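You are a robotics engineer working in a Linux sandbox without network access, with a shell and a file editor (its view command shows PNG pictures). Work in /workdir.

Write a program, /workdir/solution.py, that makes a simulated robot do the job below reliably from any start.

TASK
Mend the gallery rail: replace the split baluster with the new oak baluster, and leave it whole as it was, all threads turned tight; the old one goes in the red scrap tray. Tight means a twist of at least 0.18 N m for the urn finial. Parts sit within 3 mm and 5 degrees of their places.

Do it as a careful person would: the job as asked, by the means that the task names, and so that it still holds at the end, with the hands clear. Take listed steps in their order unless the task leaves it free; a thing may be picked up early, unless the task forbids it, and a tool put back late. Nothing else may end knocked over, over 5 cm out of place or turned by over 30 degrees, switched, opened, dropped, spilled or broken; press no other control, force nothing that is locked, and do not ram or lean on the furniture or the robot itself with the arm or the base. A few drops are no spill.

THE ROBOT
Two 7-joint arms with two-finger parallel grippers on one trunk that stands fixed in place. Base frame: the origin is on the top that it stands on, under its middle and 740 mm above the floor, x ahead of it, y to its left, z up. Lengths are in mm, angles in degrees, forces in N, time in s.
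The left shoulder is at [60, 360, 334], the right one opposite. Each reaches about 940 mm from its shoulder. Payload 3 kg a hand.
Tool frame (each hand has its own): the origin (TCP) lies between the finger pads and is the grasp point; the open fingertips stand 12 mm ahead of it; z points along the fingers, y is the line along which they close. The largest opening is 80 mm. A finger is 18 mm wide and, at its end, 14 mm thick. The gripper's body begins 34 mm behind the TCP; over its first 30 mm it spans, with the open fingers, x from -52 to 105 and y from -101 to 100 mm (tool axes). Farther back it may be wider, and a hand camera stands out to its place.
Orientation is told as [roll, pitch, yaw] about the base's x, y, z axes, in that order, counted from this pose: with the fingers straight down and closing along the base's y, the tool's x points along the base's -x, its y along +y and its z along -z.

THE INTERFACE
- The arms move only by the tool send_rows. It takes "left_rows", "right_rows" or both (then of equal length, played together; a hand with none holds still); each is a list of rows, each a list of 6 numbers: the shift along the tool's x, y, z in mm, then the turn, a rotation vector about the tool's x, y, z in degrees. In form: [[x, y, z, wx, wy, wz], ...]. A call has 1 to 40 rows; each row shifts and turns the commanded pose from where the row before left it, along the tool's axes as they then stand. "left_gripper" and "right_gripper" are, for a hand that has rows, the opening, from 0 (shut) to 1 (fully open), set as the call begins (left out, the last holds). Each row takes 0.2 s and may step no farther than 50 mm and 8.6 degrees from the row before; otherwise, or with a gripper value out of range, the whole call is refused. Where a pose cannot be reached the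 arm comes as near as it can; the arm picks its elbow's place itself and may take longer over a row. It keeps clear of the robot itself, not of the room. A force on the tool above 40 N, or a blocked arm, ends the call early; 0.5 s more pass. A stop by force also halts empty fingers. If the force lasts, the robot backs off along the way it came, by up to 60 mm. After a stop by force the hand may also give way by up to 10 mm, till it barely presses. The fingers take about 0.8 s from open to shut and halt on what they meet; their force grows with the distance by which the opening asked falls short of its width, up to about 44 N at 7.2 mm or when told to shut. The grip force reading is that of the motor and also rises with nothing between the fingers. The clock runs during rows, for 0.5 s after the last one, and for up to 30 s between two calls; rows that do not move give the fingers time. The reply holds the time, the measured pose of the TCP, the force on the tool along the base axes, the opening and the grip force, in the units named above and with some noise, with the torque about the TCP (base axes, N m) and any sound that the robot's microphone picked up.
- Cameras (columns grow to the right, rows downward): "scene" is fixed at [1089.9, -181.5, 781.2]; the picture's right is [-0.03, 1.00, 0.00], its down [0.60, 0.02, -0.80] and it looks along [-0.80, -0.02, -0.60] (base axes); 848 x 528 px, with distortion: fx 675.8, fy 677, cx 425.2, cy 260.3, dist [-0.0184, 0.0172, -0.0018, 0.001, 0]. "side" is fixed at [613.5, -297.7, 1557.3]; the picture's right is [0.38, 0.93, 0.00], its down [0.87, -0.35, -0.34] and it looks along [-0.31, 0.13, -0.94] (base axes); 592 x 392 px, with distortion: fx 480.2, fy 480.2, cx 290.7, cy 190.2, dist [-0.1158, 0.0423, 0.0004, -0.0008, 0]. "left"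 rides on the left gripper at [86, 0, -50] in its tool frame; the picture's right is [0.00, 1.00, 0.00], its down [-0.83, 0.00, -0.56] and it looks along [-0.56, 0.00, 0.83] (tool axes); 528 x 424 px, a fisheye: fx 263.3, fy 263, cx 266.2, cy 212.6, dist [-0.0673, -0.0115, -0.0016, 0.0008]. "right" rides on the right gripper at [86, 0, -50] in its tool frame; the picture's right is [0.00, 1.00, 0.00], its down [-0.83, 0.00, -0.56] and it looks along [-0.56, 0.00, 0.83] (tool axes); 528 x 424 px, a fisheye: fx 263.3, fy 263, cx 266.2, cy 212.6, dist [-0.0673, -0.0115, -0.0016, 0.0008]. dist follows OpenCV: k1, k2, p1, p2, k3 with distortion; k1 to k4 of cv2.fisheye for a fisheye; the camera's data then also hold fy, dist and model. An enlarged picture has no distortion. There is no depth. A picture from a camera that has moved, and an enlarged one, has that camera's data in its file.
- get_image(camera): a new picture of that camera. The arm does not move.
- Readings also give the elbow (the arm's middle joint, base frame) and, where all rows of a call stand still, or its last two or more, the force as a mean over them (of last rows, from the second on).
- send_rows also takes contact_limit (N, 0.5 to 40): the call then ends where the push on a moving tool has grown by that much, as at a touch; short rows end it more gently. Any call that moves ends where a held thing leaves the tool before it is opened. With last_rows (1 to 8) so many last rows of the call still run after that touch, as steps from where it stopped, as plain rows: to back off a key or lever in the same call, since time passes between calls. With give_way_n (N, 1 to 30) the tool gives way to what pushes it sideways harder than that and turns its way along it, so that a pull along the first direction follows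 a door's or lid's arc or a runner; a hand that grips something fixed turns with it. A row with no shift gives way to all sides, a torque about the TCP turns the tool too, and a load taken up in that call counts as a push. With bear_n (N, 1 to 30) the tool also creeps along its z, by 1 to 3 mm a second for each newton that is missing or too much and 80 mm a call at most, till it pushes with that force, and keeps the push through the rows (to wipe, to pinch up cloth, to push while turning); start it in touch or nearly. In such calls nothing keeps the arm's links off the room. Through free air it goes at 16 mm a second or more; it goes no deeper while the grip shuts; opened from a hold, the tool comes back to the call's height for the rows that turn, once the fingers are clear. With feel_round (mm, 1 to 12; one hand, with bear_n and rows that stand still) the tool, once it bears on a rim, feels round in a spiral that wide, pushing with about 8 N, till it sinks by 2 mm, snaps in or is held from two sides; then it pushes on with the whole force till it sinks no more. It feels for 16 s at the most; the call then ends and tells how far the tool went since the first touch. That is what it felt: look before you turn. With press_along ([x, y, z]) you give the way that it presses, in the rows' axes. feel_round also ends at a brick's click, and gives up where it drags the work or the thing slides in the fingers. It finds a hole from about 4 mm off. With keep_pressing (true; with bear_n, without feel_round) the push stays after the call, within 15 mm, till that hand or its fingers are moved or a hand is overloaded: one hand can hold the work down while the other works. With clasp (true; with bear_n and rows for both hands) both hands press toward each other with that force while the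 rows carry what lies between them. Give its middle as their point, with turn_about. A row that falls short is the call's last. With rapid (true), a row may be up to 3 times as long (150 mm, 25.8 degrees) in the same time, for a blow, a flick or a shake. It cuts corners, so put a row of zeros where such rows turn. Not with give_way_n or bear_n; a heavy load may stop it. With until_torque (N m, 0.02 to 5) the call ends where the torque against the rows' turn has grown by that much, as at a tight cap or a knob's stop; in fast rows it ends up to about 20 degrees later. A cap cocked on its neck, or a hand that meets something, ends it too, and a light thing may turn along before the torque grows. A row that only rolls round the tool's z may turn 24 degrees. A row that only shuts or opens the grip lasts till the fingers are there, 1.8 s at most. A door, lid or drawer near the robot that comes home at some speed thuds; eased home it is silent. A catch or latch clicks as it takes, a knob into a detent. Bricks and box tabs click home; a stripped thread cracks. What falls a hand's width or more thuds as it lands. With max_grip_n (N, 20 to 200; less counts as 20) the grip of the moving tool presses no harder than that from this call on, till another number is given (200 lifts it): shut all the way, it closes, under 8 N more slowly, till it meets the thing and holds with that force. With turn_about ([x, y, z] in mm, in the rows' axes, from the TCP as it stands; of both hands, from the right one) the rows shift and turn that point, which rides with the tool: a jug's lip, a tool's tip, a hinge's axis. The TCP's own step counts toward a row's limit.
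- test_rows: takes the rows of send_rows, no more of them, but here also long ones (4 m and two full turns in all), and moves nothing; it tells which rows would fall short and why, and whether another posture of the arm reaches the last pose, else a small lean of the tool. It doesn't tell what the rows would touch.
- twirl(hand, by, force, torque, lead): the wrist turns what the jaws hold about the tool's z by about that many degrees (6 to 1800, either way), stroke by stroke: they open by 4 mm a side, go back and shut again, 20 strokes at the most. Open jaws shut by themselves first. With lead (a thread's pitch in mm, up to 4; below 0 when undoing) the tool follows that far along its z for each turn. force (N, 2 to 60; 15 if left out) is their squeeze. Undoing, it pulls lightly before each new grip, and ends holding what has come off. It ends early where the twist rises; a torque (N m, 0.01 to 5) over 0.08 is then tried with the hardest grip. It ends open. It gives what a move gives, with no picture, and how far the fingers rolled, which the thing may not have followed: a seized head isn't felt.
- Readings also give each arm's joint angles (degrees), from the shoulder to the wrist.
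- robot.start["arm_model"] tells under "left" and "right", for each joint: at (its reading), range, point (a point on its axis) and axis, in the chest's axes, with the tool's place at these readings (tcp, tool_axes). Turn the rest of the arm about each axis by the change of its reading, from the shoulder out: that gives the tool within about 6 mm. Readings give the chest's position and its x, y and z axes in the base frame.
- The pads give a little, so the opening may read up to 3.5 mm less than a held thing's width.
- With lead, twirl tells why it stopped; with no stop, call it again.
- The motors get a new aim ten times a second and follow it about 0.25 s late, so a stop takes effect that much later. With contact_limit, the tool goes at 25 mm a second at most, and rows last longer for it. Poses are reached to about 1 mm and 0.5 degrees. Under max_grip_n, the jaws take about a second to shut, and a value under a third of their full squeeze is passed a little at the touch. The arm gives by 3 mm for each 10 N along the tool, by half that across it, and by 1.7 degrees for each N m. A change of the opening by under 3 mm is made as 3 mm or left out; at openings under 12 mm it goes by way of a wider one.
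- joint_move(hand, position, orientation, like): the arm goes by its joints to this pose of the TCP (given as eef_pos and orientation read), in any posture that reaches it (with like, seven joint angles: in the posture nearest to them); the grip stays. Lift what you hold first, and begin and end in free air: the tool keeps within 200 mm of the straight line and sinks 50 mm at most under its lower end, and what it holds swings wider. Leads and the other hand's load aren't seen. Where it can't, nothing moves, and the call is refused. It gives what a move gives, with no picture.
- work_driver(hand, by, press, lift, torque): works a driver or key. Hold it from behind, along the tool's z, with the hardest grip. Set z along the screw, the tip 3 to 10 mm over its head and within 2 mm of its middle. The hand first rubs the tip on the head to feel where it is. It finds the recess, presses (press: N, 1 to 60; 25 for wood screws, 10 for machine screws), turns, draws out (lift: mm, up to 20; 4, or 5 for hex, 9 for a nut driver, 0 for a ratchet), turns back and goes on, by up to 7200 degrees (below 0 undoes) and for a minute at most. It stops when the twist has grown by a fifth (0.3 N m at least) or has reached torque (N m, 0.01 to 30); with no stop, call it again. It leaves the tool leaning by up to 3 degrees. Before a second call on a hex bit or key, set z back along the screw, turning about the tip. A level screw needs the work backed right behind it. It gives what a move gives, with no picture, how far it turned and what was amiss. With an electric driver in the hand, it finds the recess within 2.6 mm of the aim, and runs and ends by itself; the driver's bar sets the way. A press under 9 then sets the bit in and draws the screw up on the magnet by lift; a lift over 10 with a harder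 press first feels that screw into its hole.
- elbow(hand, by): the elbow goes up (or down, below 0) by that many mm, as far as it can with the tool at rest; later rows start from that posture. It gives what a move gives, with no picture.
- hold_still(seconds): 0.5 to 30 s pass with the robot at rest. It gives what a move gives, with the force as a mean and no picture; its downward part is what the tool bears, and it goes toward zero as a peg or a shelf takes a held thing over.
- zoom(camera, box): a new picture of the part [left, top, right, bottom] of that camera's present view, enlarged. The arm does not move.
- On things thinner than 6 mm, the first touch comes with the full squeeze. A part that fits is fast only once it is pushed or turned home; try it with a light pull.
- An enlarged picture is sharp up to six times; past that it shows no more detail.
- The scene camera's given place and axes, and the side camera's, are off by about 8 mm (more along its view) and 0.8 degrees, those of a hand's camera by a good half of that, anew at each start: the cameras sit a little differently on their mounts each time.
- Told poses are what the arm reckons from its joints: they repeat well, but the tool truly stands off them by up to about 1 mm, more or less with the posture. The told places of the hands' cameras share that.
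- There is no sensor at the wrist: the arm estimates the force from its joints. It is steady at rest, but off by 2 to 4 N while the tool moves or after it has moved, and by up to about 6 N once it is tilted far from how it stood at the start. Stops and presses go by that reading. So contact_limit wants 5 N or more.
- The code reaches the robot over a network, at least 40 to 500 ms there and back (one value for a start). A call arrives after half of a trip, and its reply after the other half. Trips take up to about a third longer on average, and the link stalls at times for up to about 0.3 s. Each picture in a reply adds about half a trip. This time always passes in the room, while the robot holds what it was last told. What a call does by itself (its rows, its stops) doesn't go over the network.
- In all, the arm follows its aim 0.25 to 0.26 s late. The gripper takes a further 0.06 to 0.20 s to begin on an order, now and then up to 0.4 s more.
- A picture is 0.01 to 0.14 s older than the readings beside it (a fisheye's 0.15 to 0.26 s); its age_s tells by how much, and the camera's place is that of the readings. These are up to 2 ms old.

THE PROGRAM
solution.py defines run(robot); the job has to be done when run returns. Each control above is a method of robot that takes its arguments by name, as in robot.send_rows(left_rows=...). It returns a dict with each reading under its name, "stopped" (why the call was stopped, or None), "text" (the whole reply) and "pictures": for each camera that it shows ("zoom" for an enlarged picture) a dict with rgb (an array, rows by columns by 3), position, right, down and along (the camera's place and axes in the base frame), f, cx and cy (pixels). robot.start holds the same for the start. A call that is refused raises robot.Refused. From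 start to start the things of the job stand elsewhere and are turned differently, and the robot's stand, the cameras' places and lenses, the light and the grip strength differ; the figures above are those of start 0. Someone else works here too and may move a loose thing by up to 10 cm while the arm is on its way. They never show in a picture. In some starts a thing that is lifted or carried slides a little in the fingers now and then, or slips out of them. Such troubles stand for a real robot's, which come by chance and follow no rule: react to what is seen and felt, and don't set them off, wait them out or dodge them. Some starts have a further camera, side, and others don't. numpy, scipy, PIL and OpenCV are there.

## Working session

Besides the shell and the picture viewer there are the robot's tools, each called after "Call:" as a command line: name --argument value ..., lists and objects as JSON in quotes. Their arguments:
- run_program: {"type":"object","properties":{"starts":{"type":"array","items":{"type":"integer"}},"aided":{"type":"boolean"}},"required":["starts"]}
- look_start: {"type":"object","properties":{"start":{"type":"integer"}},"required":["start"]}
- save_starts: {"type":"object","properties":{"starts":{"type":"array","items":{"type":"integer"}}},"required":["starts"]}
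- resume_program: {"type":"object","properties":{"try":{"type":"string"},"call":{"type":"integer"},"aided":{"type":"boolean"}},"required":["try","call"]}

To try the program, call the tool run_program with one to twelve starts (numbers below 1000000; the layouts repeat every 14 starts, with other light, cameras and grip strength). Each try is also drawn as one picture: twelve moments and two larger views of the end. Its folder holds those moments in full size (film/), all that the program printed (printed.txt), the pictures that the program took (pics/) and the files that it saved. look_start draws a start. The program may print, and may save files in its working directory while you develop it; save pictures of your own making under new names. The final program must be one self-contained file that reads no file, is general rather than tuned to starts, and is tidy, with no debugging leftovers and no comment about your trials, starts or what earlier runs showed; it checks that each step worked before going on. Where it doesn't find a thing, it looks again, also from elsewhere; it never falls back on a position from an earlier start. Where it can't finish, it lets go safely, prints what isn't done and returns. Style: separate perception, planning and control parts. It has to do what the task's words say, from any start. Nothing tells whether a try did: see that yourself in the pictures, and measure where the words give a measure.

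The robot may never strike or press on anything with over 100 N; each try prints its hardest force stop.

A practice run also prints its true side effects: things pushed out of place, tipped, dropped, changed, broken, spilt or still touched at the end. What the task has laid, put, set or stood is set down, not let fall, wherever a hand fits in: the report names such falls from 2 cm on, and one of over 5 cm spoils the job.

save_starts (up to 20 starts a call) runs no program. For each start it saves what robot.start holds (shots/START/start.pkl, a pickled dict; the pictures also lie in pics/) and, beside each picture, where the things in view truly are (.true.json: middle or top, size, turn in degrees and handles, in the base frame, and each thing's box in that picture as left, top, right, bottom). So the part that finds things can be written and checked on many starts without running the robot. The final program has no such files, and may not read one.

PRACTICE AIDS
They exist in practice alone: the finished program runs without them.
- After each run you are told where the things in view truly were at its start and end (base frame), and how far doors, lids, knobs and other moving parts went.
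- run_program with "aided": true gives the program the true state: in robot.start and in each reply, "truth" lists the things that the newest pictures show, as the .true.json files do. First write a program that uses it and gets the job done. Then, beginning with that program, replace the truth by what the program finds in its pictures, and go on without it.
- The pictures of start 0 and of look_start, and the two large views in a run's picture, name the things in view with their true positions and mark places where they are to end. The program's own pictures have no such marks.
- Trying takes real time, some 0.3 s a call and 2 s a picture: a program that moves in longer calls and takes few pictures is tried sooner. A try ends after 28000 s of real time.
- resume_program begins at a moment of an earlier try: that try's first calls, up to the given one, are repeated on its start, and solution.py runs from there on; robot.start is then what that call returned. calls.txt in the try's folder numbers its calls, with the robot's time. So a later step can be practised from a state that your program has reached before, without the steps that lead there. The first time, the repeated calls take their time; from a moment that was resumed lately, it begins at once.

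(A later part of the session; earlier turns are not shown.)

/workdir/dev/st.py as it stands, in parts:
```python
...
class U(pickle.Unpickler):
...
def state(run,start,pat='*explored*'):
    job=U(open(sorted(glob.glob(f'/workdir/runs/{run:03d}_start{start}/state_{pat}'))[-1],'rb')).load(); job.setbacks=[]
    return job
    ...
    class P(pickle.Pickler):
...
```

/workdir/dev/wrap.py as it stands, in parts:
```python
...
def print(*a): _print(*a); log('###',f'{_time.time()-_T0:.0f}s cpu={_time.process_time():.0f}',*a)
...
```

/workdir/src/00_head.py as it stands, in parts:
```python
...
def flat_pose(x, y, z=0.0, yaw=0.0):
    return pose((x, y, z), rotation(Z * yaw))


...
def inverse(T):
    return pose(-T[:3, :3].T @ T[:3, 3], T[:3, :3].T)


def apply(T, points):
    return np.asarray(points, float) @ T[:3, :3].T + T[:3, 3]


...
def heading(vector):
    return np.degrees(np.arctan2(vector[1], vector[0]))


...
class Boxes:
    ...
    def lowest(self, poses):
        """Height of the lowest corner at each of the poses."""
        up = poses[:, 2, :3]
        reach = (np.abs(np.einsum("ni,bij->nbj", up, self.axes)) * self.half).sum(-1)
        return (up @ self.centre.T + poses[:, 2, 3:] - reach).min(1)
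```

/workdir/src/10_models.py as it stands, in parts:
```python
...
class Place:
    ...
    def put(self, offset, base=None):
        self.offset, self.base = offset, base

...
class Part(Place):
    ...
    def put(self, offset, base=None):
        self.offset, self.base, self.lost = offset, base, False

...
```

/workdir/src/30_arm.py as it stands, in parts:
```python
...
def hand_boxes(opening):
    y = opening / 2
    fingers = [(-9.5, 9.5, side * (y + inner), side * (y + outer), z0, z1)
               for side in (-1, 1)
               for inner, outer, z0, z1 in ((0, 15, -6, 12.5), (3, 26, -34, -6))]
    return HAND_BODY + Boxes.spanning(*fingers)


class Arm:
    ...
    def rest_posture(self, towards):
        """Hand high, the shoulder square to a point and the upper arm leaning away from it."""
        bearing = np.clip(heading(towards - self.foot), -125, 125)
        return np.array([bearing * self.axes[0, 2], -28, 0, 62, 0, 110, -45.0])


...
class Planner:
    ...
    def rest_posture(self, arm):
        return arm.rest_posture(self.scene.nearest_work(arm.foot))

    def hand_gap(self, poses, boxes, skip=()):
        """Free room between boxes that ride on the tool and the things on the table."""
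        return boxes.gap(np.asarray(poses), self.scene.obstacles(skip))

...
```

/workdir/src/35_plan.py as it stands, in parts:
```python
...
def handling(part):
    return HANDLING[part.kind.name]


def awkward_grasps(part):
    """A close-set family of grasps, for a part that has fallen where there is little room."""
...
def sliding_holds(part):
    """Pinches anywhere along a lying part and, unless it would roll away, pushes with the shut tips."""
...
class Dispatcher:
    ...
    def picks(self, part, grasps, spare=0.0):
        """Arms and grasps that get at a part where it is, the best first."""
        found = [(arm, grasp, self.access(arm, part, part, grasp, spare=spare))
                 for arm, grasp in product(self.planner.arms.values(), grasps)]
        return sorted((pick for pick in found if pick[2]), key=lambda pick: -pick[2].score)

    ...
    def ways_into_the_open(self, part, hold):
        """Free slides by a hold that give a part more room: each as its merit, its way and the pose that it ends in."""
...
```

```bash
cd /workdir; cat src/40_control.py; cat dev/wrap.py dev/x10.py dev/res.sh dev/st.py
```

```text
# =============================================================================
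# Control
# =============================================================================

STILL = [0.0] * 6
WIGGLE = np.array([1.5, 1.5, -2.0, 0.5, 0.5, 1.2])


class Link:
    """Passes calls to the robot and keeps its newest readings."""

    def __init__(self, robot):
        self.robot = robot
        self.readings = dict(robot.start)
        self.hands = {name: Hand(self, name) for name in HANDS}

    def call(self, control, **arguments):
        try:
            reply = getattr(self.robot, control)(**arguments)
        except self.robot.Refused as refusal:
            raise NoWay(f"{control} was refused: {refusal}")
        self.readings.update(reply)
        for hand in self.hands.values():
            hand.arm.q = hand.read("joint angles")
        return reply


class Hand:
    """One arm with its gripper and camera.

    aim: the pose that it has been told to take; way_back: poses that lead from there into free air
    """

    def __init__(self, link, name):
        self.link, self.name = link, name
        start = link.readings
        picture = start["pictures"][name]
        self.mount = Mount(View(picture, Mount()).tool[:3, 3] - self.read("eef_pos"))
        self.calibrated = False
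        self.first_view = View(picture, self.mount)
        self.arm = Arm(name, start["arm_model"][name], pose(start["chest position"], np.transpose(start["chest axes"])))
        self.aim = self.pose
        self.at_rest = True
        self.opening = FULL_OPENING
        self.way_back = []

    def read(self, what):
        return np.array(self.link.readings[f"{self.name}_{what}"], float)

    @property
    def pose(self):
        axes = Rotation.from_euler("xyz", self.read("orientation"), degrees=True).as_matrix()
        return pose(self.read("eef_pos"), axes @ FINGERS_DOWN)

    @property
    def width(self):
        return float(self.read("gripper_width"))

    def error(self):
        """From where the tool is to where it should be, in its own axes."""
        return untwist(inverse(self.pose) @ self.aim)

    def send(self, rows, **options):
        """Plays rows. Tells whether they ended early at the touch that was asked for."""
        rows = np.round(rows, 4).tolist()
        self.at_rest = not np.any(rows[-1])
        for first in range(0, len(rows), 40):
            stopped = self.link.call("send_rows", **{f"{self.name}_rows": rows[first:first + 40]}, **options)["stopped"]
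            if stopped:
                self.aim = self.pose
                if "asked" not in stopped:
                    raise Trouble(f"the {self.name} hand was stopped: {stopped}")
                return True
        return False

    def line(self, target, step=25.0, swing=6.0, trim=0.0, via=(), **options):
        """Goes straight to a pose, taking out that share of the present error. Tells whether a touch ended it."""
        way = [self.aim]
        for corner in (*via, target):
            way += interpolate(way[-1], corner, step, swing)
        rows = [untwist(inverse(a) @ b) for a, b in zip(way, way[1:])]
        rows[0] += trim * np.clip(self.error(), -2, 2)
        if self.send(rows, **options):
            return True
        self.aim = target
        error = self.error()
        if np.linalg.norm(error[:3]) > 12 or np.linalg.norm(error[3:]) > 5:
            self.aim = self.pose
            self.arm.refused = np.r_[self.arm.refused, self.arm.solve(target, self.arm.q)[0]]
            raise NoWay(f"the {self.name} arm fell short")
        return False

    def glide(self, target, limit=9):
        """Goes straight to a pose where nothing should be in the way."""
        if self.line(target, step=5, contact_limit=limit):
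            raise Trouble(f"something is in the way of the {self.name} hand")

    def lower(self, target):
        """Goes slowly down to a pose or to a touch; tells whether it touched. A stop well short is tried again."""
        touched = self.line(target, step=2, contact_limit=6)
        if touched and self.pose[2, 3] - target[2, 3] > 5.5:
            self.aim = raised(target, self.pose[2, 3] - target[2, 3])
            self.send([STILL])
            touched = self.line(target, step=1, contact_limit=7)
        return touched

    def back_out(self):
        if self.way_back and angle_between(self.aim[:3, 0], self.way_back[0][:3, 0]) > 10:
            self.roll_to(pose(self.aim[:3, 3], self.way_back[0][:3, :3]))
        while self.way_back:
            self.glide(self.way_back[0], 15)
            del self.way_back[0]

    def roll(self, angle, opening=None, rise=0.0):
        """Rolls round the fingers' axis, having set them to an opening first, if one is given."""
        count = int(abs(angle) / 20) + 1
        rows = [[0, 0, 0, 0, 0, angle / count]] * count + [[0, 0, -rise, 0, 0, 0]] * bool(rise)
        if opening is None:
            self.send(rows)
        else:
            self.send([STILL] + rows, **{f"{self.name}_gripper": opening / FULL_OPENING})
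        self.aim = backed(self.aim @ turn(Z, angle), rise)

    def room_to_roll(self, angle, ahead=0.0):
        """How much of a roll the arm can make with some to spare, from that far ahead along the fingers."""
        step = np.copysign(4.0, angle)
        rows = [[0, 0, float(ahead), 0, 0, 0]] + [[0, 0, 0, 0, 0, float(step)]] * min(int(angle / step) + 2, 39)
        short = re.search(r"row (\d+)", self.link.call("test_rows", **{f"{self.name}_rows": rows})["text"])
        return step * np.clip(int(short[1]) - 3, 0, angle / step) if short else angle

    def roll_to(self, target):
        """Rolls round the fingers' axis to the target's side, then goes to it."""
        self.roll(heading(self.aim[:3, :3].T @ target[:3, 0]))
        self.line(target, trim=0.6)

    def settle(self, points, tolerance=0.3, tries=12):
        """Shakes off the joints' friction till these points of the tool stand over where they should."""
        for attempt in range(tries):
            miss = (apply(self.pose, points) - apply(self.aim, points))[:, :2]
            if np.linalg.norm(miss, axis=1).max() < tolerance + 0.04 * attempt:
                break
            self.send([WIGGLE, untwist(inverse(twist(WIGGLE))) + 0.5 * np.clip(self.error(), -2, 2), STILL])

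    def follow(self, postures):
        """Moves through postures, in steps short enough to keep to the planned way."""
        for goal in postures:
            ends = self.arm.tool_at([self.arm.q, goal])[:, :3, 3]
            count = int(max(np.abs(goal - self.arm.q)[:6].max() / 45, abs(goal - self.arm.q)[6] / 90,
                            np.linalg.norm(ends[1] - ends[0]) / 200)) + 1
            for q in np.linspace(self.arm.q, goal, count + 1)[1:]:
                self.step_to(q)

    def step_to(self, q):
        """Goes to a posture by the joints or, where the robot will not, by rows along the same way."""
        before, *via, T = self.arm.tool_at(np.linspace(self.arm.q, q, 7))
        angles = Rotation.from_matrix(T[:3, :3] @ FINGERS_DOWN).as_euler("xyz", degrees=True)
        try:
            stopped = self.link.call("joint_move", hand=self.name, position=T[:3, 3].tolist(),
                                     orientation=angles.tolist(), like=q.tolist())["stopped"]
            self.aim, self.at_rest = self.pose if stopped else T, False
        except NoWay:
            stopped = self.line(T, step=10, swing=3, via=via, contact_limit=15) and "it met something"
        if stopped:
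            if "held thing" not in stopped:
                self.way_back = [before]
                self.arm.refused = np.r_[self.arm.refused, [self.arm.q] * 3]
            raise Trouble(f"the {self.name} arm was stopped: {stopped}")

    def open(self, width):
        self.opening = width
        if abs(width - self.width) > 2:
            self.send([STILL], **{f"{self.name}_gripper": min(width / FULL_OPENING, 1.0)})

    def close(self, force=200):
        self.send([STILL, STILL], max_grip_n=force, **{f"{self.name}_gripper": 0.0})

    def grips(self, part):
        return -4 < self.width - width_held(part, inverse(part.offset)) < 2.5 and self.read("grip_force") > 5

    def twirl(self, angle, torque):
        """One stroke down a thread, which leaves the fingers open. Tells whether the twist rose to the torque."""
        reply = self.link.call("twirl", hand=self.name, by=float(angle), lead=THREAD_PITCH, force=40, torque=torque)
        self.aim, self.at_rest, ending = self.pose, True, reply["stopped"] or ""
        if "no room" in ending:
            self.close()
            snug = self.line(self.aim @ turn(Z, angle), swing=5, until_torque=torque)
            self.open(self.opening)
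            return snug
        if ending and "twist" not in ending:
            raise Trouble(f"the {self.name} hand was stopped: {ending}")
        return bool(ending)

    def twist_felt(self):
        """The torque against a forward roll."""
        return -self.read("moment") @ self.pose[:3, 2]

    def cover(self):
        boxes = hand_boxes(self.width)
        return solid(Boxes(*(a[[0, -4, -3, -2, -1]] for a in (boxes.centre, boxes.axes, boxes.half))), 0.8)

    def picture(self, control, **arguments):
        if not self.at_rest:
            self.send([STILL])
        picture, = self.link.call(control, camera=self.name, **arguments)["pictures"].values()
        return View(picture, self.mount, self.cover())

    def look(self):
        return self.picture("get_image")

    def close_ups(self, shape, others, margin):
        """Enlarged pictures of where the shape is expected."""
        expected = copy(self.first_view)
        expected.tool, expected.cover = self.pose, self.cover()
        return [self.picture("zoom", box=box) for box in zoom_boxes(expected, shape, others, margin)]


class Body:
    """Both arms, moved on planned ways. While one works, the other rests."""

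    def __init__(self, hands, scene):
        self.hands, self.scene = hands, scene
        self.planner = Planner({name: hand.arm for name, hand in hands.items()}, scene)

    def held(self, hand):
        return next((part for part in self.scene.parts if part.base is hand), None)

    def other(self, hand):
        return next(other for other in self.hands.values() if other is not hand)

    def load(self, hand):
        part = self.held(hand)
        return part.kind.boxes.at(part.offset) if part else Boxes()

    def travel(self, hand, q, **options):
        """Goes to a posture. A finial that hangs from the fingers is carried gently, and kept upright."""
        part, load = self.held(hand), self.load(hand)
        way = self.planner.route(hand.arm, hand.arm.q, q, hand.width, load, **options)
        if part and part.kind is FINIAL_KIND and angle_between(part.offset[:3, 2], -Z) < 10:
            way = self.planner.steadied(hand.arm, way, hand.width, load)
        hand.follow(way)

    def rest(self, hand):
        q = self.planner.rest_posture(hand.arm)
        if np.abs(q - hand.arm.q).max() > 8:
            self.travel(hand, q)

    def visit(self, hand, poses, **options):
        """Goes to the first of these poses that it can reach; tells whether there was one."""
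        load = self.load(hand)
        for T in poses:
            if len(load.half) and self.planner.hand_gap([T], load)[0] < TRAVEL_MARGIN:
                continue
            for reach in self.planner.reaches(hand.arm, [T], hand.width, margin=TRAVEL_MARGIN, load=load)[:1]:
                self.rest(self.other(hand))
                with suppress(NoWay):
                    self.travel(hand, reach.postures[0], **options)
                    return True
        return False


# ---------------- dev wrapper ----------------
import time as _time, pickle as _pickle, os as _os, sys as _sys
np.set_printoptions(suppress=True,linewidth=220,precision=2)
_T0=_time.time()
_LOG=open('log.txt','w',buffering=1)
_print=print
def log(*a): _print(*a,file=_LOG)
class Spy:
    def __init__(s,r,n=0): s.r=r; s.start=r.start; s.Refused=r.Refused; s.n=n; s.truth={}; s.last=r.start
    def __getattr__(s,name):
        f=getattr(s.r,name)
        def g(**kw):
            t=_time.time(); s.n+=1
            try: r=f(**kw)
            except s.Refused as e: log(f'#{s.n}',name,'REFUSED',e,kw); raise
            h=kw.get('hand') or kw.get('camera') or ('left' if 'left_rows' in kw else 'right')
            k={a.replace(h+'_',''):(b if 'rows' not in a else f'{len(b)}:{np.sum(b,0).round(1).tolist()}') for a,b in kw.items() if a not in('hand','camera','position','orientation','like')}
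            o=f"#{s.n} {_time.time()-_T0:.0f}s {name} {h[0]} {' '.join(f'{a}={b}' for a,b in k.items())}"
            if h+'_eef_pos' in r:
                s.last=r
                o+=f" t={r['time_s']} p={r[h+'_eef_pos']} o={r[h+'_orientation']} F={r[h+'_contact_force']} M={r[h+'_moment']} w={r[h+'_gripper_width']}/{r[h+'_grip_force']}".replace(', ',',')
                if 'like' in kw: o+=f" q={np.round(r[h+'_joint angles']).astype(int).tolist()} dq={np.abs(np.array(r[h+'_joint angles'])-kw['like']).max():.0f}".replace(', ',',')
                extra=[l for l in r['text'].split('\n') if not l.startswith(('left_','right_','time_s','chest','head pan')) and 'joints allow' not in l]
                if extra: o+='\n     >> '+' | '.join(extra)
            log(o)
            if 'truth' in r and name in('get_image','zoom'):
                new=[f"{t['name'][:9]}{[int(v) for v in t['centre']]}/{t['yaw']:.0f}/{t['tilt']:.0f}".replace(' ','') for t in r['truth'] if 'centre' in t and 'yaw' in t]
                ch=[x for x in new if x not in s.truth]
                for x in new: s.truth[x]=1
                if ch: log('     TRUTH',' '.join(ch))
            return r
        return g
_fit_pose=fit_pose
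_FITS=[0]
def overlay(view,shape,others=Shape()):
    im=(255*(view.rgb/255.)**.7).astype('u1')
    e=view.visible_edges(shape,others,600)
    for u,v in view.project(e[:,0])[0]: cv2.circle(im,(int(round(u*16)),int(round(v*16))),8,(0,255,0),-1,cv2.LINE_AA,4)
    return cv2.copyMakeBorder(im,0,max(0,528-im.shape[0]),0,0,cv2.BORDER_CONSTANT)[:528]
def fit_pose(views,shape,guess,spread,others=Shape(),pivot=None):
    f=_fit_pose(views,shape,guess,spread,others,pivot); _FITS[0]+=1
    pv=guess if pivot is None else pivot
    log(f"   fit{_FITS[0]} {_sys._getframe(1).f_code.co_name} d={untwist(inverse(pv)@f.pose@inverse(guess)@pv)} at={f.pose[:3,3]} yaw={heading(f.pose[:3,0]):.2f} m={f.match:.2f} n={f.count} sd={np.sqrt(np.diag(np.linalg.inv(f.information+np.diag(np.array(spread,float)**-2))))}")
    if views: cv2.imwrite(f'fit{_FITS[0]:03d}.jpg',np.hstack([overlay(v,shape.at(f.pose),others) for v in views[:4]])[...,::-1])
    return f
_solve_mount=solve_mount
def solve_mount(s):
    r=_solve_mount(s); log('   MOUNT',untwist(inverse(CAMERA_ON_TOOL)@r[0]),'frame',untwist(r[1])); return r
_Trouble_init=Trouble.__init__
def _ti(s,*a): _Trouble_init(s,*a); log('   TROUBLE',*a)
Trouble.__init__=_ti
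def _link(job): return job.body.hands['left'].link
def save(job,name):
    link=_link(job); spy=link.robot; link.robot=None
    for v in job.scout.views+[h.first_view for h in job.body.hands.values()]: v.__dict__.pop('logarithm',None); v.__dict__.pop('tints',None)
    keep=job.scout.views
    if name!='explored': job.scout.views=[]
    class P(_pickle.Pickler):
        def persistent_id(s,o):
            if isinstance(o,type) and globals().get(o.__name__) is o and o.__name__ not in('Rotation',): return o.__name__
            if isinstance(o,Kind): return next(k for k,v in globals().items() if v is o and k.endswith('_KIND'))
    link.readings.pop('pictures',None)
    with open(f'state_{spy.n:04d}_{name}.pkl','wb') as f: P(f).dump(job)
    job.scout.views=keep
    link.robot=spy; log('=== SAVED',spy.n,name)
def load(robot,pattern):
    import glob
    path=glob.glob(pattern)[0]
    class U(_pickle.Unpickler):
        def persistent_load(s,k): return globals()[k]
    job=U(open(path,'rb')).load(); _link(job).robot=Spy(robot,int(_os.path.basename(path).split('_')[1]))
    if not isinstance(job.setbacks,list): job.setbacks=[]
    return job
def print(*a): _print(*a); log('###',f'{_time.time()-_T0:.0f}s cpu={_time.process_time():.0f}',*a)
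_next_step=Job.next_step
def _ns(job):
    step=_next_step(job)
    if job.scene.split is not None:
        save(job,'explored' if not getattr(job,'_ex',0) else (step[0] if step else 'done').replace(' ','-')); job._ex=1
    return step
Job.next_step=_ns
_transfer=Dispatcher.transfer
def _tr(s,part,goals):
    t0=_time.process_time(); t=_transfer(s,part,goals); P=t.drop.place.pose
    log(f'   PLAN {part.name} {t.arm.name} scores {t.pick.score:.1f} {t.drop.score:.1f} to {apply(P,part.kind.boxes.centre.mean(0))} yaw {heading(level_with(part,P)[:3,0]):.0f} cpu {_time.process_time()-t0:.0f}'); return t
Dispatcher.transfer=_tr
_mh=Scout.measure_held
def _m(s,hand,part):
    o=part.offset; _mh(s,hand,part); g=min(handling(part).grasps,key=lambda g:np.abs(untwist(part.offset@g)).sum())
    log('   HELD',part.name,'change',untwist(part.offset@inverse(o)),'vs nominal',untwist(part.offset@g),'at',part.pose[:3,3])
Scout.measure_held=_m
_taped=Scout.taped
def _tp(s,part,views):
    r=_taped(s,part,views); log('   TAPE',round(r,2)); return r
Scout.taped=_tp
def run(robot):
    global MOST_SETBACKS
    MOST_SETBACKS=6
    def off(p):
        r=_link(load(robot,p)).readings
        return sum(np.abs(np.array(r[h+'_eef_pos'])-robot.start[h+'_eef_pos']).sum() for h in HANDS)+abs(r['time_s']-robot.start['time_s'])/100
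    best=min(STATES,key=off); print('state',best,off(best))
    job=load(robot,best); job.setbacks=[]; job.work(); job.finish()
#!/bin/bash
# res.sh run:start:call ...
cd /workdir; s=""; for a in "$@"; do IFS=: read r n c <<<"$a"; s="$s'/workdir/runs/$(printf %03d $((10#$r)))_start$n/state_$(printf %04d $((10#$c)))*',"; done
(echo "STATES=[$s]"; cat dev/${X:-x10}.py) > /tmp/x.py; dev/build.sh /tmp/x.py
from lib import *
import os
class U(pickle.Unpickler):
    def persistent_load(s,k): return globals()[k]
def state(run,start,pat='*explored*'):
    job=U(open(sorted(glob.glob(f'/workdir/runs/{run:03d}_start{start}/state_{pat}'))[-1],'rb')).load(); job.setbacks=[]
    return job
def draw(scene,extra=(),arms=()):
    t=scene.table; im=np.zeros(t.bare.shape+(3,),'u1'); im[t.inside>0]=(90,90,90); im[t.bare]=(60,140,140)
    im=cv2.resize(im,None,fx=2,fy=2,interpolation=cv2.INTER_NEAREST)
    def box(b,col):
        for c,a,h in zip(b.centre,b.axes,b.half):
            k=c+(h*CORNERS)@a.T; cv2.polylines(im,[cv2.convexHull(((k-GRID[0,0])[:,1::-1]/CELL*2).astype(np.int32))],True,col,1)
    box(scene.clutter,(255,0,255)); box(scene.boxes(),(255,255,0))
    for b in extra: box(b,(255,128,0))
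    for y in (-360,0,360): cv2.circle(im,(int((y+800)/CELL*2),int((500+(60 if y else 0))/CELL*2)),int((88 if y else 55)/CELL*2),(255,255,255),1)
    return im

def dump(job,path):
    class P(pickle.Pickler):
        def persistent_id(s,o):
            if isinstance(o,type) and globals().get(o.__name__) is o and o.__name__ not in('Rotation',): return o.__name__
            if isinstance(o,Kind): return next(k for k,v in globals().items() if v is o and k.endswith('_KIND'))
    P(open(path,'wb')).dump(job)
def undump(path): return U(open(path,'rb')).load()
def why(P,arm,part,place,grasp):
    sc=P.scene; T,on=place.pose@grasp,place.base is sc.frame; skip=[part]+sc.lying_on(part); path=way_in(part,T)+way_out(part,T,on)
    boxes=hand_boxes(opening_for(part,grasp))
    if boxes.lowest(np.array(path)).min()<.5: return 'low'
    if not arm.may_reach(path): return 'far'
    legs=[[path[0]]]+[interpolate(a,b,45,15) for a,b in zip(path,path[1:])]; steps=np.concatenate(legs); marks=np.cumsum([len(l) for l in legs])-1
    h=P.hand_gap(steps,boxes,skip)
    if h.min()<2.5: return f'hand {h.min():.0f}@{h.argmin()}/{len(h)}'
    tr=P.tracks(arm,steps,arm.q)
    if not len(tr): return 'notrack '+str([len(P.tracks(arm,[p],arm.q)) for p in path])
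    g=P.gaps(arm,tr.reshape(-1,7),boxes,skip,True)[0].reshape(len(tr),-1); b=g.min(1).argmax()
    ld=P.least_room(arm,tr[:,marks[2]:],part.kind.boxes.at(inverse(grasp)),skip)
    return f'n={len(tr)} room {g[b,marks].round()} load {ld.max():.0f} elbow {arm.chain(tr[:,-1])[0][b,3,2]:.0f} q={tr[b,marks[2]].round()}'

def upgrade(job):
    sc=job.scene; views=job.scout.views
    for h in job.body.hands.values(): h.mount.cast=0.0
    sc.table=Table([a.foot for a in job.body.planner.arms.values()])
    views[0].mount.cast=colour_cast(views[4:]); sc.table.map(views); sc.mark_clutter()
def pairs(P,arm,q,opening,n=4):
    c,r,tool=arm.spheres(q); c=c[0]; tool=tool[0]; o=P.other(arm); oc,orr=o.hull(o.q); out=[]
    for nm,(fc,fr) in (('mast',MAST),('other',(oc,orr))):
        d=np.linalg.norm(c[:,None]-fc,axis=-1)-r[:,None]-fr; d[:FIXED_SPHERES]=999; i,j=np.unravel_index(d.argmin(),d.shape); out.append((d.min(),f'link{i}-{nm}{j}'))
        d=hand_boxes(opening).distance(apply(inverse(tool),fc))-fr[:,None]; j,i=np.unravel_index(d.argmin(),d.shape); out.append((d.min(),f'hand{i}-{nm}{j}'))
    d=hand_boxes(opening).distance(apply(inverse(tool),c[:WRIST_SPHERES]))-r[:WRIST_SPHERES,None]; j,i=np.unravel_index(d.argmin(),d.shape); out.append((d.min(),f'hand{i}-own{j}'))
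    d=np.linalg.norm(c[WRIST_SPHERES:,None]-c[:TRUNK_SPHERES],axis=-1)-r[WRIST_SPHERES:,None]-r[:TRUNK_SPHERES]; i,j=np.unravel_index(d.argmin(),d.shape); out.append((d.min(),f'link{i+WRIST_SPHERES}-own{j}'))
    return [f'{b}:{a:.0f}' for a,b in sorted(out)[:n]]
def run_views(run,start,job,lo,hi):
    """(call, is_zoom, View) for the picture calls lo..hi of a run"""
    import re
    d=f'/workdir/runs/{run:03d}_start{start}'
    calls=[l.split() for l in open(d+'/log.txt') if re.match(r'#\d+ \S+ (get_image|zoom) [lr]',l)]
    files=sorted((f for f in glob.glob(d+'/pics/*.png') if not os.path.basename(f).startswith('000')),key=lambda f:int(os.path.basename(f).split('_')[0]))
    assert len(calls)==len(files),(len(calls),len(files))
    out=[]
    for c,f in zip(calls,files):
        n=int(c[0][1:])
        if lo<=n<=hi:
            hand=job.body.hands[{'l':'left','r':'right'}[c[3]]]; v=View(load_pic(f),hand.mount,hand.cover()); v.file=f; out.append((n,c[2]=='zoom',v))
    return out
def why_drag(d,part):
    P=d.planner; opening=66 if part.kind is FINIAL_KIND else 0; H=[T for T in dragging_poses(part) if hand_boxes(opening).lowest(np.array(way_in(part,T))).min()>.5]
    g=[P.hand_gap(way_in(part,T),hand_boxes(opening),[part]).min() for T in H]
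    return f'ways {len(d.ways_into_the_open(part))} hand {max(g):.0f} n={sum(x>2 for x in g)} holds {sum(bool(P.reaches(a,way_in(part,T),opening,[part],2.0,spare=-8)) for a in P.arms.values() for T,x in zip(H,g) if x>2)}'
```

```bash
cd /workdir; cat /tmp/mc2.py; cat dev/lib.py; sed -n 1,400p src/45_scout.py
```

```text
from st import *
rng=np.random.default_rng(int(sys.argv[2])); what=sys.argv[1]
runs=[(30,s) for s in range(28,35)]+[(31,s) for s in (35,36,38,39,40,41)]+[(35,s) for s in range(44,49)]
tally={}
for trial in range(int(sys.argv[3])):
    run,start=runs[rng.integers(len(runs))]
    pat={'finial':'*take-off-the-finial*','baluster':'*fit-the-new*','rail':'*fit-the-top-rail*'}[what]
    j=state(run,start,pat); sc=j.scene; P=j.body.planner; d=j.dispatcher
    for a in P.arms.values(): a.q=P.rest_posture(a)
    part={'finial':[f for f in sc.finials if f.base is sc.frame][:1],'baluster':[sc.new],'rail':[sc.top_rail]}[what][0]
    F=sc.frame.pose; front=np.sign(apply(inverse(F),part.middle if what!='finial' else sc.new.middle)[1])
    while True:
        xy=apply(F,(rng.normal(50 if what=='baluster' else 0,90 if what!='finial' else 160),front*(40+abs(rng.normal(0,55))),0))[:2]; rest=part.kind.restings[-1]
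        T=flat_pose(*xy,0,rng.uniform(0,360))@rest.pose; part.put(T)
        pts=apply(T,part.kind.boxes.centre[-1]+part.kind.boxes.half[-1]*CORNERS)
        if part.kind.boxes.gap(T[None],sc.obstacles([part]))[0]>0 and sc.table.depth(pts).min()>10 and np.linalg.norm(pts[:,:2],axis=1).min()>58 and min(np.linalg.norm(pts-a.foot,axis=1).min() for a in P.arms.values())>100: break
    t0=time.process_time(); plain=handling(part).grasps+handling(part).spare_grasps; L=inverse(F); story=[]
    def where(): return '(%d,%d,%d°)'%(*apply(L,part.middle)[:2],(heading(L[:3,:3]@level_with(part,part.pose)[:3,0])+90)%180-90)
    w0=where()
    for n in range(6):
        r='plain' if d.picks(part,plain) else 'awkward' if d.picks(part,plain+awkward_grasps(part),-8) else 'NONE'
        if r!='NONE': break
        try: g=d.slide(part)
        except Trouble: story.append('stuck'); break
        part.put(g.outcome); story.append(g.arm.name[0]+'%d:%d'%(g.opening,np.linalg.norm(g.way))+where())
    r=r if not story else ('slid' if r!='NONE' else 'NONE')
    tally[r]=tally.get(r,0)+1
    if story: print(r,start,w0,' '.join(story),'%.0fs'%(time.process_time()-t0),flush=True)
print(what,tally)
import glob,sys,json,pickle,time
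import numpy as np, cv2
from PIL import Image
sys.path.insert(0,'/workdir/dev')
from mont import mont
from cam import load_pic, rect
np.set_printoptions(suppress=True,linewidth=200,precision=2)
exec(''.join(open(f).read() for f in sorted(glob.glob(__import__('os').environ.get('SRC','/workdir/src')+'/*.py'))))
def overlay(view,shape,others=Shape(),gamma=.7,scale=1,most=1500):
    im=(255*(view.rgb/255.)**gamma).astype('u1')
    if scale!=1: im=cv2.resize(im,None,fx=scale,fy=scale,interpolation=cv2.INTER_CUBIC)
    e=view.visible_edges(shape,others,most)
    for u,v in (view.project(e[:,0])[0]+.5)*scale-.5:
        cv2.circle(im,(int(round(u*16)),int(round(v*16))),8,(0,255,0),-1,cv2.LINE_AA,4)
    return im
def pic(run,n): return load_pic(glob.glob(f'/workdir/runs/{run:03d}_*/pics/{n:03d}_*.png')[0])


# =============================================================================
# Control: looking for parts and measuring them
# =============================================================================

SURVEY = np.array([(400, 250, 0), (300, -50, 0), (100, -150, 0), (-50, 150, 0)], float)
AROUND = np.array([(0, 0, 0), (110, 110, 0), (-110, 110, 0), (0, -150, 0)], float)
GALLERY_SLABS = [(394, 48, 176), (400, 62, 20)]
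SHAFT = np.outer(np.arange(14, 128, 2), Z)
ROUGH_MATCH, GOOD_MATCH, PLAIN_MATCH = 0.4, 0.55, 0.7
FINE_SPREAD = np.array([1.5, 1.5, 1.5, 0.6, 0.6, 1.2])
FRAME_SPREAD = (4, 4, 1, 0.15, 0.15, 1.2)
LEANING_SPREAD = (8, 8, 10, 8, 7, 4)
HELD_SPREAD = (4, 0.5, 4, 0.5, 5, 0.5)


def poses_over(part, T):
    """Tool poses from which to see a loose part at pose T, the best first."""
    level = level_with(part, T)
    return [viewing_pose(level[:3, 3], heading(level[:3, 0]) + side, far)
            for far in (280, 380, 500) for side in (90, -90, 45, -45, 135, -135, 0, 180)]


def poses_beside(frame):
    """Tool poses from which to see all of the gallery from the side, the best first."""
    target, yaw = apply(frame.pose, Z * 120), heading(frame.pose[:3, 0])
    return [viewing_pose(target, yaw + bearing, far, lean)
            for lean in (25, 12) for far in (330, 400) for bearing in (90, 270, 65, 115, 245, 295)]


def fit_resting(close, far, part, guesses, others):
    """The best fit of a loose part near one of the guesses: flat on the table, unless it plainly leans on something."""
    shape, level = part.kind.shape, level_with(part, guesses[0])
    flat = max((fit_pose(close, shape, guess, (4, 4, 0.05, 0.05, 0.05, 3), others, level) for guess in guesses),
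               key=lambda fit: fit.match)
    if flat.match > PLAIN_MATCH or part.kind is TRAY_KIND:
        return flat
    rough = [fit_pose(close + far, shape, raised(guess, 10), LEANING_SPREAD, others, level) for guess in guesses]
    leaning = max((fit_pose(close, shape, fit.pose, FINE_SPREAD, others, level) for fit in rough), key=lambda fit: fit.match)
    return leaning if leaning.match > flat.match + 0.08 else flat


def shows_its_holes(views, part, T, others):
    """Whether a rail's holes are where a fit puts them: its long edges alone also fit a little way along."""
    return not is_rail(part) or fit_pose(views, HOLES[part.kind.name], T, (1, 1, 0.05, 0.05, 0.05, 0.3), others).match > ROUGH_MATCH


class Scout:
    """Keeps the scene up to date with the hands' cameras."""

    def __init__(self, body):
        self.body, self.scene = body, body.scene
        self.views = []

    def overview(self, hand, targets, **options):
        """Pictures of places on the table from high up."""
        views = []
        for target in targets:
            away = heading(target - hand.arm.foot)
            poses = [viewing_pose(target, away + side, 540) for side in (180, 135, -135, 90, -90, 0)]
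            if self.body.visit(hand, poses, **options):
                views.append(hand.look())
        return views

    def explore(self, hand):
        """Gets to know the table, the gallery with its split baluster, the new one and the tray."""
        scene = self.scene
        views = self.overview(hand, SURVEY)
        if not views:
            raise Trouble("there is no place to look from")
        hand.mount.cast = colour_cast(views)
        self.views += views
        scene.table.map(self.views)
        if not self.find_gallery(self.views):
            raise Trouble("the gallery is not in sight")
        whole, enlarged = self.calibrate(hand)
        self.views += whole
        scene.table.map(self.views)
        split = self.find_split(enlarged)
        for part in (scene.tray, scene.new):
            if not self.recognise(hand, part, self.views):
                self.search(part)
        scene.mark_clutter()
        scene.split, scene.new.seat, split.name = split, split.seat, "split baluster"

    def find_gallery(self, views):
        """Picks the gallery out in these views. Tells whether it did."""
        scene = self.scene
        slabs = GALLERY_SLABS[scene.top_rail.base is not scene.frame:]
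        fits = [fit_pose([view], scene.assembly(), guess, (8, 8, 4, 0.6, 0.6, 3))
                for guess in outline_candidates(views, "wood", slabs, scene.table.inside > 0) for view in views]
        fits = [fit for fit in fits if fit.match > 0.45]
        if not fits:
            return False
        T = max(fits, key=lambda fit: fit.match * min(fit.count, 300)).pose
        if scene.frame.offset is not None and T[:3, 0] @ scene.frame.pose[:3, 0] < 0:
            T = T @ turn(Z, 180)
        scene.frame.note(flat_pose(*T[:2, 3], 0, heading(T[:3, 0])))
        return True

    def calibrate(self, hand):
        """Measures where the camera sits on the tool, by looking at the gallery from several sides.

        Gives the whole and the enlarged pictures that it took.
        """
        scene, sightings, whole, enlarged = self.scene, [], [], []
        shape, others = scene.assembly(), scene.screens([scene.frame] + scene.seated())
        target, yaw = apply(scene.frame.pose, Z * 110), heading(scene.frame.pose[:3, 0])
        for bearing, lean in ((90, 15), (45, 0), (315, 0), (270, 15), (225, 0), (135, 0)):
            if not self.body.visit(hand, [viewing_pose(target, yaw + bearing, far, lean) for far in (330, 390)]):
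                continue
            whole.append(hand.look())
            rough = fit_pose(whole[-1:], shape, scene.frame.pose, (7, 7, 5, 0.6, 0.6, 1.5), others)
            views = hand.close_ups(shape.at(rough.pose), others, 3)
            fit = fit_pose(views, shape, rough.pose, (2, 2, 2, 0.6, 0.6, 0.6), others)
            if fit.match > GOOD_MATCH:
                sightings.append((views[0].tool, hand.mount.pose, fit))
                enlarged += views
        if len(sightings) < 3:
            raise Trouble(f"the {hand.name} camera could not be calibrated")
        hand.mount.pose, frame = solve_mount(sightings)
        scene.frame.note(frame)
        hand.mount.cast, hand.calibrated = colour_cast(whole), True
        return whole, enlarged

    def taped(self, part, views):
        """How plainly a band of blue tape shows on a baluster, from 0 to 1."""
        shares = share_of_colour(views, apply(part.pose, SHAFT), "blue", self.scene.screens([part]))
        return ndimage.uniform_filter1d(shares, 3).max()

    def find_split(self, views):
        marks = [self.taped(baluster, views) for baluster in self.scene.balusters]
        second, best = sorted(marks)[-2:]
        if best < second + 0.2:
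            raise Trouble("no baluster is marked as split")
        return self.scene.balusters[np.argmax(marks)]

    def recognise(self, hand, part, views):
        """Picks a loose part out in these views and makes sure of it from close by. Tells whether it did."""
        scene, kind = self.scene, part.kind
        known = [other for other in scene.standing([part, scene.tray]) if not other.lost]
        taken = scene.boxes([other for other in scene.parts if other not in known])
        others = solid(taken)
        allowed = (scene.table.inside > 0) & (scene.footprint(known) > 0)
        candidates = []
        for size, restings in resting_sizes(kind).items():
            for spot in outline_candidates(views, kind.colour, [size], allowed, others):
                guesses = [spot @ resting for resting in restings]
                fits = [fit_pose(views, kind.shape, guess, (5, 5, 0.05, 0.05, 0.05, 5), others, spot) for guess in guesses]
                candidates.append((max(fit.match for fit in fits), [fit.pose for fit in fits]))
        for place in scene.stacked(part)[:1]:
            fit = fit_pose(views, kind.shape, place.pose, (15, 10, 0.05, 0.05, 0.05, 5), others)
            candidates.append((fit.match, [fit.pose]))
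        for match, guesses in sorted(candidates, key=lambda candidate: -candidate[0])[:3]:
            if match > 0.25 and self.body.visit(hand, poses_over(part, guesses[0])):
                close = hand.close_ups(kind.shape.at(guesses[0]), others, 15)
                fit = fit_resting(close, views, part, guesses, others)
                middle = level_with(part, fit.pose)[:3, 3]
                if (fit.match > GOOD_MATCH and fit.count > 100 and (taken.distance(middle) > 0).all()
                        and shows_its_holes(close, part, fit.pose, others)):
                    part.note(fit.pose)
                    return True
        return False

    def find_in_seat(self, part, within):
        """Looks whether a part that was lost near or over its seat is in it, or nearly. Tells whether it is."""
        scene = self.scene
        if part.seat is None or part.offset is None:
            return False
        last = inverse(scene.frame.pose) @ part.pose
        last = raised(last, min(part.seat[2, 3] - last[2, 3], 0))
        seat = min(turns_of(part, part.seat), key=lambda T: misplacement(part, T, last))
        if misplacement(part, seat, last) > within:
            return False
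        hand = self.post(poses_beside(scene.frame))
        views, others = self.measure(hand, scene.frame), scene.screens([part])
        fits = [fit_pose(views, part.kind.shape, scene.frame.pose @ raised(seat, rise), (2, 2, 5, 3, 3, 1), others)
                for rise in np.linspace(0, handling(part).entry, 4)]
        fit = max(fits, key=lambda fit: fit.match)
        if fit.match < GOOD_MATCH or fit.count < 30:
            return False
        found = inverse(scene.frame.pose) @ fit.pose
        if part.kind is FINIAL_KIND:
            rise = np.clip(found[2, 3] - seat[2, 3], 0, THREAD_LENGTH)
            if part.tight and rise > 2:
                part.astray, part.tight = True, False
            part.put(raised(seat, rise), scene.frame)
        else:
            part.astray = misplacement(part, found, seat) > 2.5
            part.put(found if part.astray else seat, scene.frame)
        return True

    def search(self, part):
        """Looks for a lost part where it was, round there, then all over the table, with either hand."""
        if self.find_in_seat(part, 20):
            return
        rounds = [(SURVEY, 2500)] if part.offset is None else [(part.middle * [1, 1, 0] + AROUND, 20), (SURVEY, 2500)]
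        for hand in sorted(self.body.hands.values(), key=lambda hand: not hand.calibrated):
            for targets, attempts in rounds:
                views = self.overview(hand, targets, attempts=attempts)
                if part is self.scene.frame:
                    if self.find_gallery(views):
                        return
                    continue
                if not hand.calibrated:
                    self.calibrate(hand)
                if self.recognise(hand, part, views) or (targets is not SURVEY and self.find_in_seat(part, 130)):
                    return
        raise Trouble(f"the {part.name} was not found")

    def sight(self, hand, shape, guess, spread, others, pivot):
        """Fits a shape in the whole picture, then in enlarged parts of it. Gives its pose and those, or None.

        A lost part may hide some of it, so while there is one a rough match has to do.
        """
        fit = fit_pose([hand.look()], shape, guess, spread, others, pivot)
        if fit.match > ROUGH_MATCH:
            views = hand.close_ups(shape.at(fit.pose), others, 3)
            fit = fit_pose(views, shape, fit.pose, np.minimum(spread, FINE_SPREAD), others,
                           fit.pose @ inverse(guess) @ pivot)
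            if fit.match > (ROUGH_MATCH if any(part.lost for part in self.scene.parts) else GOOD_MATCH):
                return fit.pose, views
        return None, []

    def measure(self, hand, part):
        """Measures a loose part, or the frame that bears it, from where the hand is. Gives the pictures."""
        scene, held = self.scene, self.body.held(hand)
        blind = held.kind.shape.blank().at(held.pose) if held else Shape()
        if scene.frame in (part, part.base):
            part, shape, spread = scene.frame, scene.assembly(), FRAME_SPREAD
            others, pivot = scene.screens([part] + scene.seated()) + scene.doubtful_seats(), part.pose
        else:
            shape, spread = part.kind.shape, (3, 3, 0.05, 0.05, 0.05, 2)
            others, pivot = scene.screens([part]), level_with(part, part.pose)
        T, views = self.sight(hand, shape, part.pose, spread, others + blind, pivot)
        if T is None:
            part.lose()
            raise Trouble(f"the {part.name} is not where it was")
        part.note(T)
        return views

    def confirm(self, hand, part):
        """Makes sure at a glance that a part is still where it is taken to be."""
        fit = fit_pose([hand.look()], part.kind.shape, part.pose, (1.5, 1.5, 0.05, 0.05, 0.05, 0.5),
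                       self.scene.screens([part]), level_with(part, part.pose))
        if fit.match < ROUGH_MATCH or misplacement(part, fit.pose, part.pose) > 4:
            part.lose()
            raise Trouble(f"the {part.name} is not where it was")

    def measure_held(self, hand, part):
        """Measures how a part lies between the fingers."""
        if not hand.grips(part):
            raise Trouble(f"the {part.name} has left the fingers")
        for spread in (HELD_SPREAD, np.multiply(HELD_SPREAD, [3, 1, 3, 1, 3, 1])):
            T, _ = self.sight(hand, part.kind.shape, part.pose, spread, self.scene.screens(), hand.pose)
            if T is not None:
                return part.note(T)
        raise Trouble(f"the {part.name} does not lie properly in the fingers")

    def stays_down(self, hand, part):
        """Whether the frame has stayed on the table while a finial was lifted off it."""
        scene, seat = self.scene, self.scene.frame.pose @ part.seat
        fit = fit_pose([hand.look()], scene.assembly(), scene.frame.pose, (2, 2, 6, 0.2, 0.8, 0.5),
                       FINIAL.blank().at(part.pose), seat)
        return fit.match > ROUGH_MATCH and (fit.pose @ part.seat)[2, 3] < seat[2, 3] + 5

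    def stud_foot(self, hand, part):
        """Where the stud for a held finial comes out of the top rail."""
        scene, seat = self.scene, self.scene.frame.pose @ part.seat
        shape = STUD.at(pose(-Z * FINIAL_SEAT)) + hole(circle(3.55, 0))
        others = FINIAL.blank().at(part.pose) + TOP_RAIL.blank().at(scene.top_rail.pose)
        views = hand.close_ups(turned((15, 0), (15, 1)).at(seat), others, 3)
        fit = fit_pose(views, shape, seat, (1.5, 1.5, 0.02, 0.02, 0.02, 0.01), others)
        return (fit.pose if fit.match > GOOD_MATCH else seat)[:3, 3]

    def out_of_place(self, poses):
        """The parts on the frame that do not look seated from one of these poses."""
        scene = self.scene
        views = self.measure(self.post(poses), scene.frame)
        fits = {part: fit_pose(views, part.kind.shape, part.pose, (0.3, 0.3, 3, 0.3, 0.5, 0.01), scene.screens([part]))
                for part in scene.seated()}
        return {part for part, fit in fits.items()
                if fit.count > 30 and (fit.match < ROUGH_MATCH or misplacement(part, fit.pose, part.pose) > 2.5)}

    def inspect(self):
        """Looks at the mended gallery from the side and into the tray, and notes what is out of place."""
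        scene, poses = self.scene, poses_beside(self.scene.frame)
        suspects = self.out_of_place(poses)
        if suspects:
            for part in suspects & self.out_of_place(poses[::-1]):
                part.astray = True
        hand = self.post(poses_over(scene.tray, scene.tray.pose))
        self.measure(hand, scene.tray)
        self.measure(hand, scene.split)

    def post(self, poses):
        """Brings a calibrated hand to one of these poses, and gives that hand."""
        for hand in self.body.hands.values():
            if hand.calibrated and self.body.visit(hand, poses):
                return hand
        raise Trouble("there is no place to look from")
```

```bash
cd /workdir/dev; cat > /tmp/sf.py <<'E'
from st import *
for run,start,x,y in ((35,44,17,-107),(35,44,-20,-76),(30,32,142,-57),(31,38,-80,-88)):
    j=state(run,start,'*take-off-the-finial*'); sc=j.scene; P=j.body.planner; d=j.dispatcher
    for a in P.arms.values(): a.q=P.rest_posture(a)
    part=[f for f in sc.finials if f.base is sc.frame][0]; F=sc.frame.pose; L=inverse(F)
    print(start,'frame',F[:2,3],heading(F[:3,0]),'new',apply(L,sc.new.middle),'tray',apply(L,sc.tray.middle))
    for yaw in (0,90):
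        T=flat_pose(*apply(F,(x,y,0))[:2],0,yaw)@part.kind.restings[-1].pose; part.put(T)
        plain=handling(part).grasps+handling(part).spare_grasps
        n=len(d.picks(part,plain+awkward_grasps(part),-8))
        out=[]
        for hold in sliding_holds(part):
            boxes=hand_boxes(hold.opening); low=boxes.lowest(hold.poses)>.5; g=P.hand_gap(hold.poses,boxes); g2=P.hand_gap(hold.poses,boxes,[part])
            out.append((hold.opening,int(low.sum()),int((low&(g>1.5)).sum()),int((low&(g2>1.5)).sum()),len(list(d.ways_into_the_open(part,hold)))))
        print('  ',yaw,part.middle,'picks',n,out)
E
OMP_NUM_THREADS=1 PYTHONPATH=.:$PYTHONPATH python3 /tmp/sf.py
```

```text
44 frame [208.75 -79.15] 108.69323476313939 new [ 184.19 -210.62   11.32] tray [ 326.48 -122.38   15.49]
   0 [304.66 -28.76  17.4 ] picks 5 [(56, 192, 15, 27, 0), (66, 192, 21, 22, 0)]
   90 [304.66 -28.76  17.4 ] picks 2 [(56, 192, 6, 27, 0), (66, 192, 18, 22, 0)]
44 frame [208.75 -79.15] 108.69323476313939 new [ 184.19 -210.62   11.32] tray [ 326.48 -122.38   15.49]
   0 [287.15 -73.74  17.4 ] picks 0 [(56, 192, 6, 6, 17), (66, 192, 6, 6, 17)]
   90 [287.15 -73.74  17.4 ] picks 0 [(56, 192, 0, 6, 13), (66, 192, 4, 6, 13)]
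32 frame [143.13 -78.24] 58.51095523105387 new [ 103.87 -216.32    9.68] tray [ 300.48 -139.17   13.99]
   0 [265.91  13.08  17.4 ] picks 0 [(56, 192, 0, 0, 5), (66, 192, 0, 0, 5)]
   90 [265.91  13.08  17.4 ] picks 0 [(56, 192, 0, 0, 5), (66, 192, 0, 0, 5)]
38 frame [131.09 -81.02] 50.254234676848725 new [ 153.49 -190.44   11.65] tray [ 326.87 -101.14   15.48]
   0 [ 147.6  -198.79   17.4 ] picks 0 [(56, 192, 8, 20, 11), (66, 192, 11, 20, 11)]
   90 [ 147.6  -198.79   17.4 ] picks 0 [(56, 192, 3, 20, 15), (66, 192, 12, 20, 15)]
```

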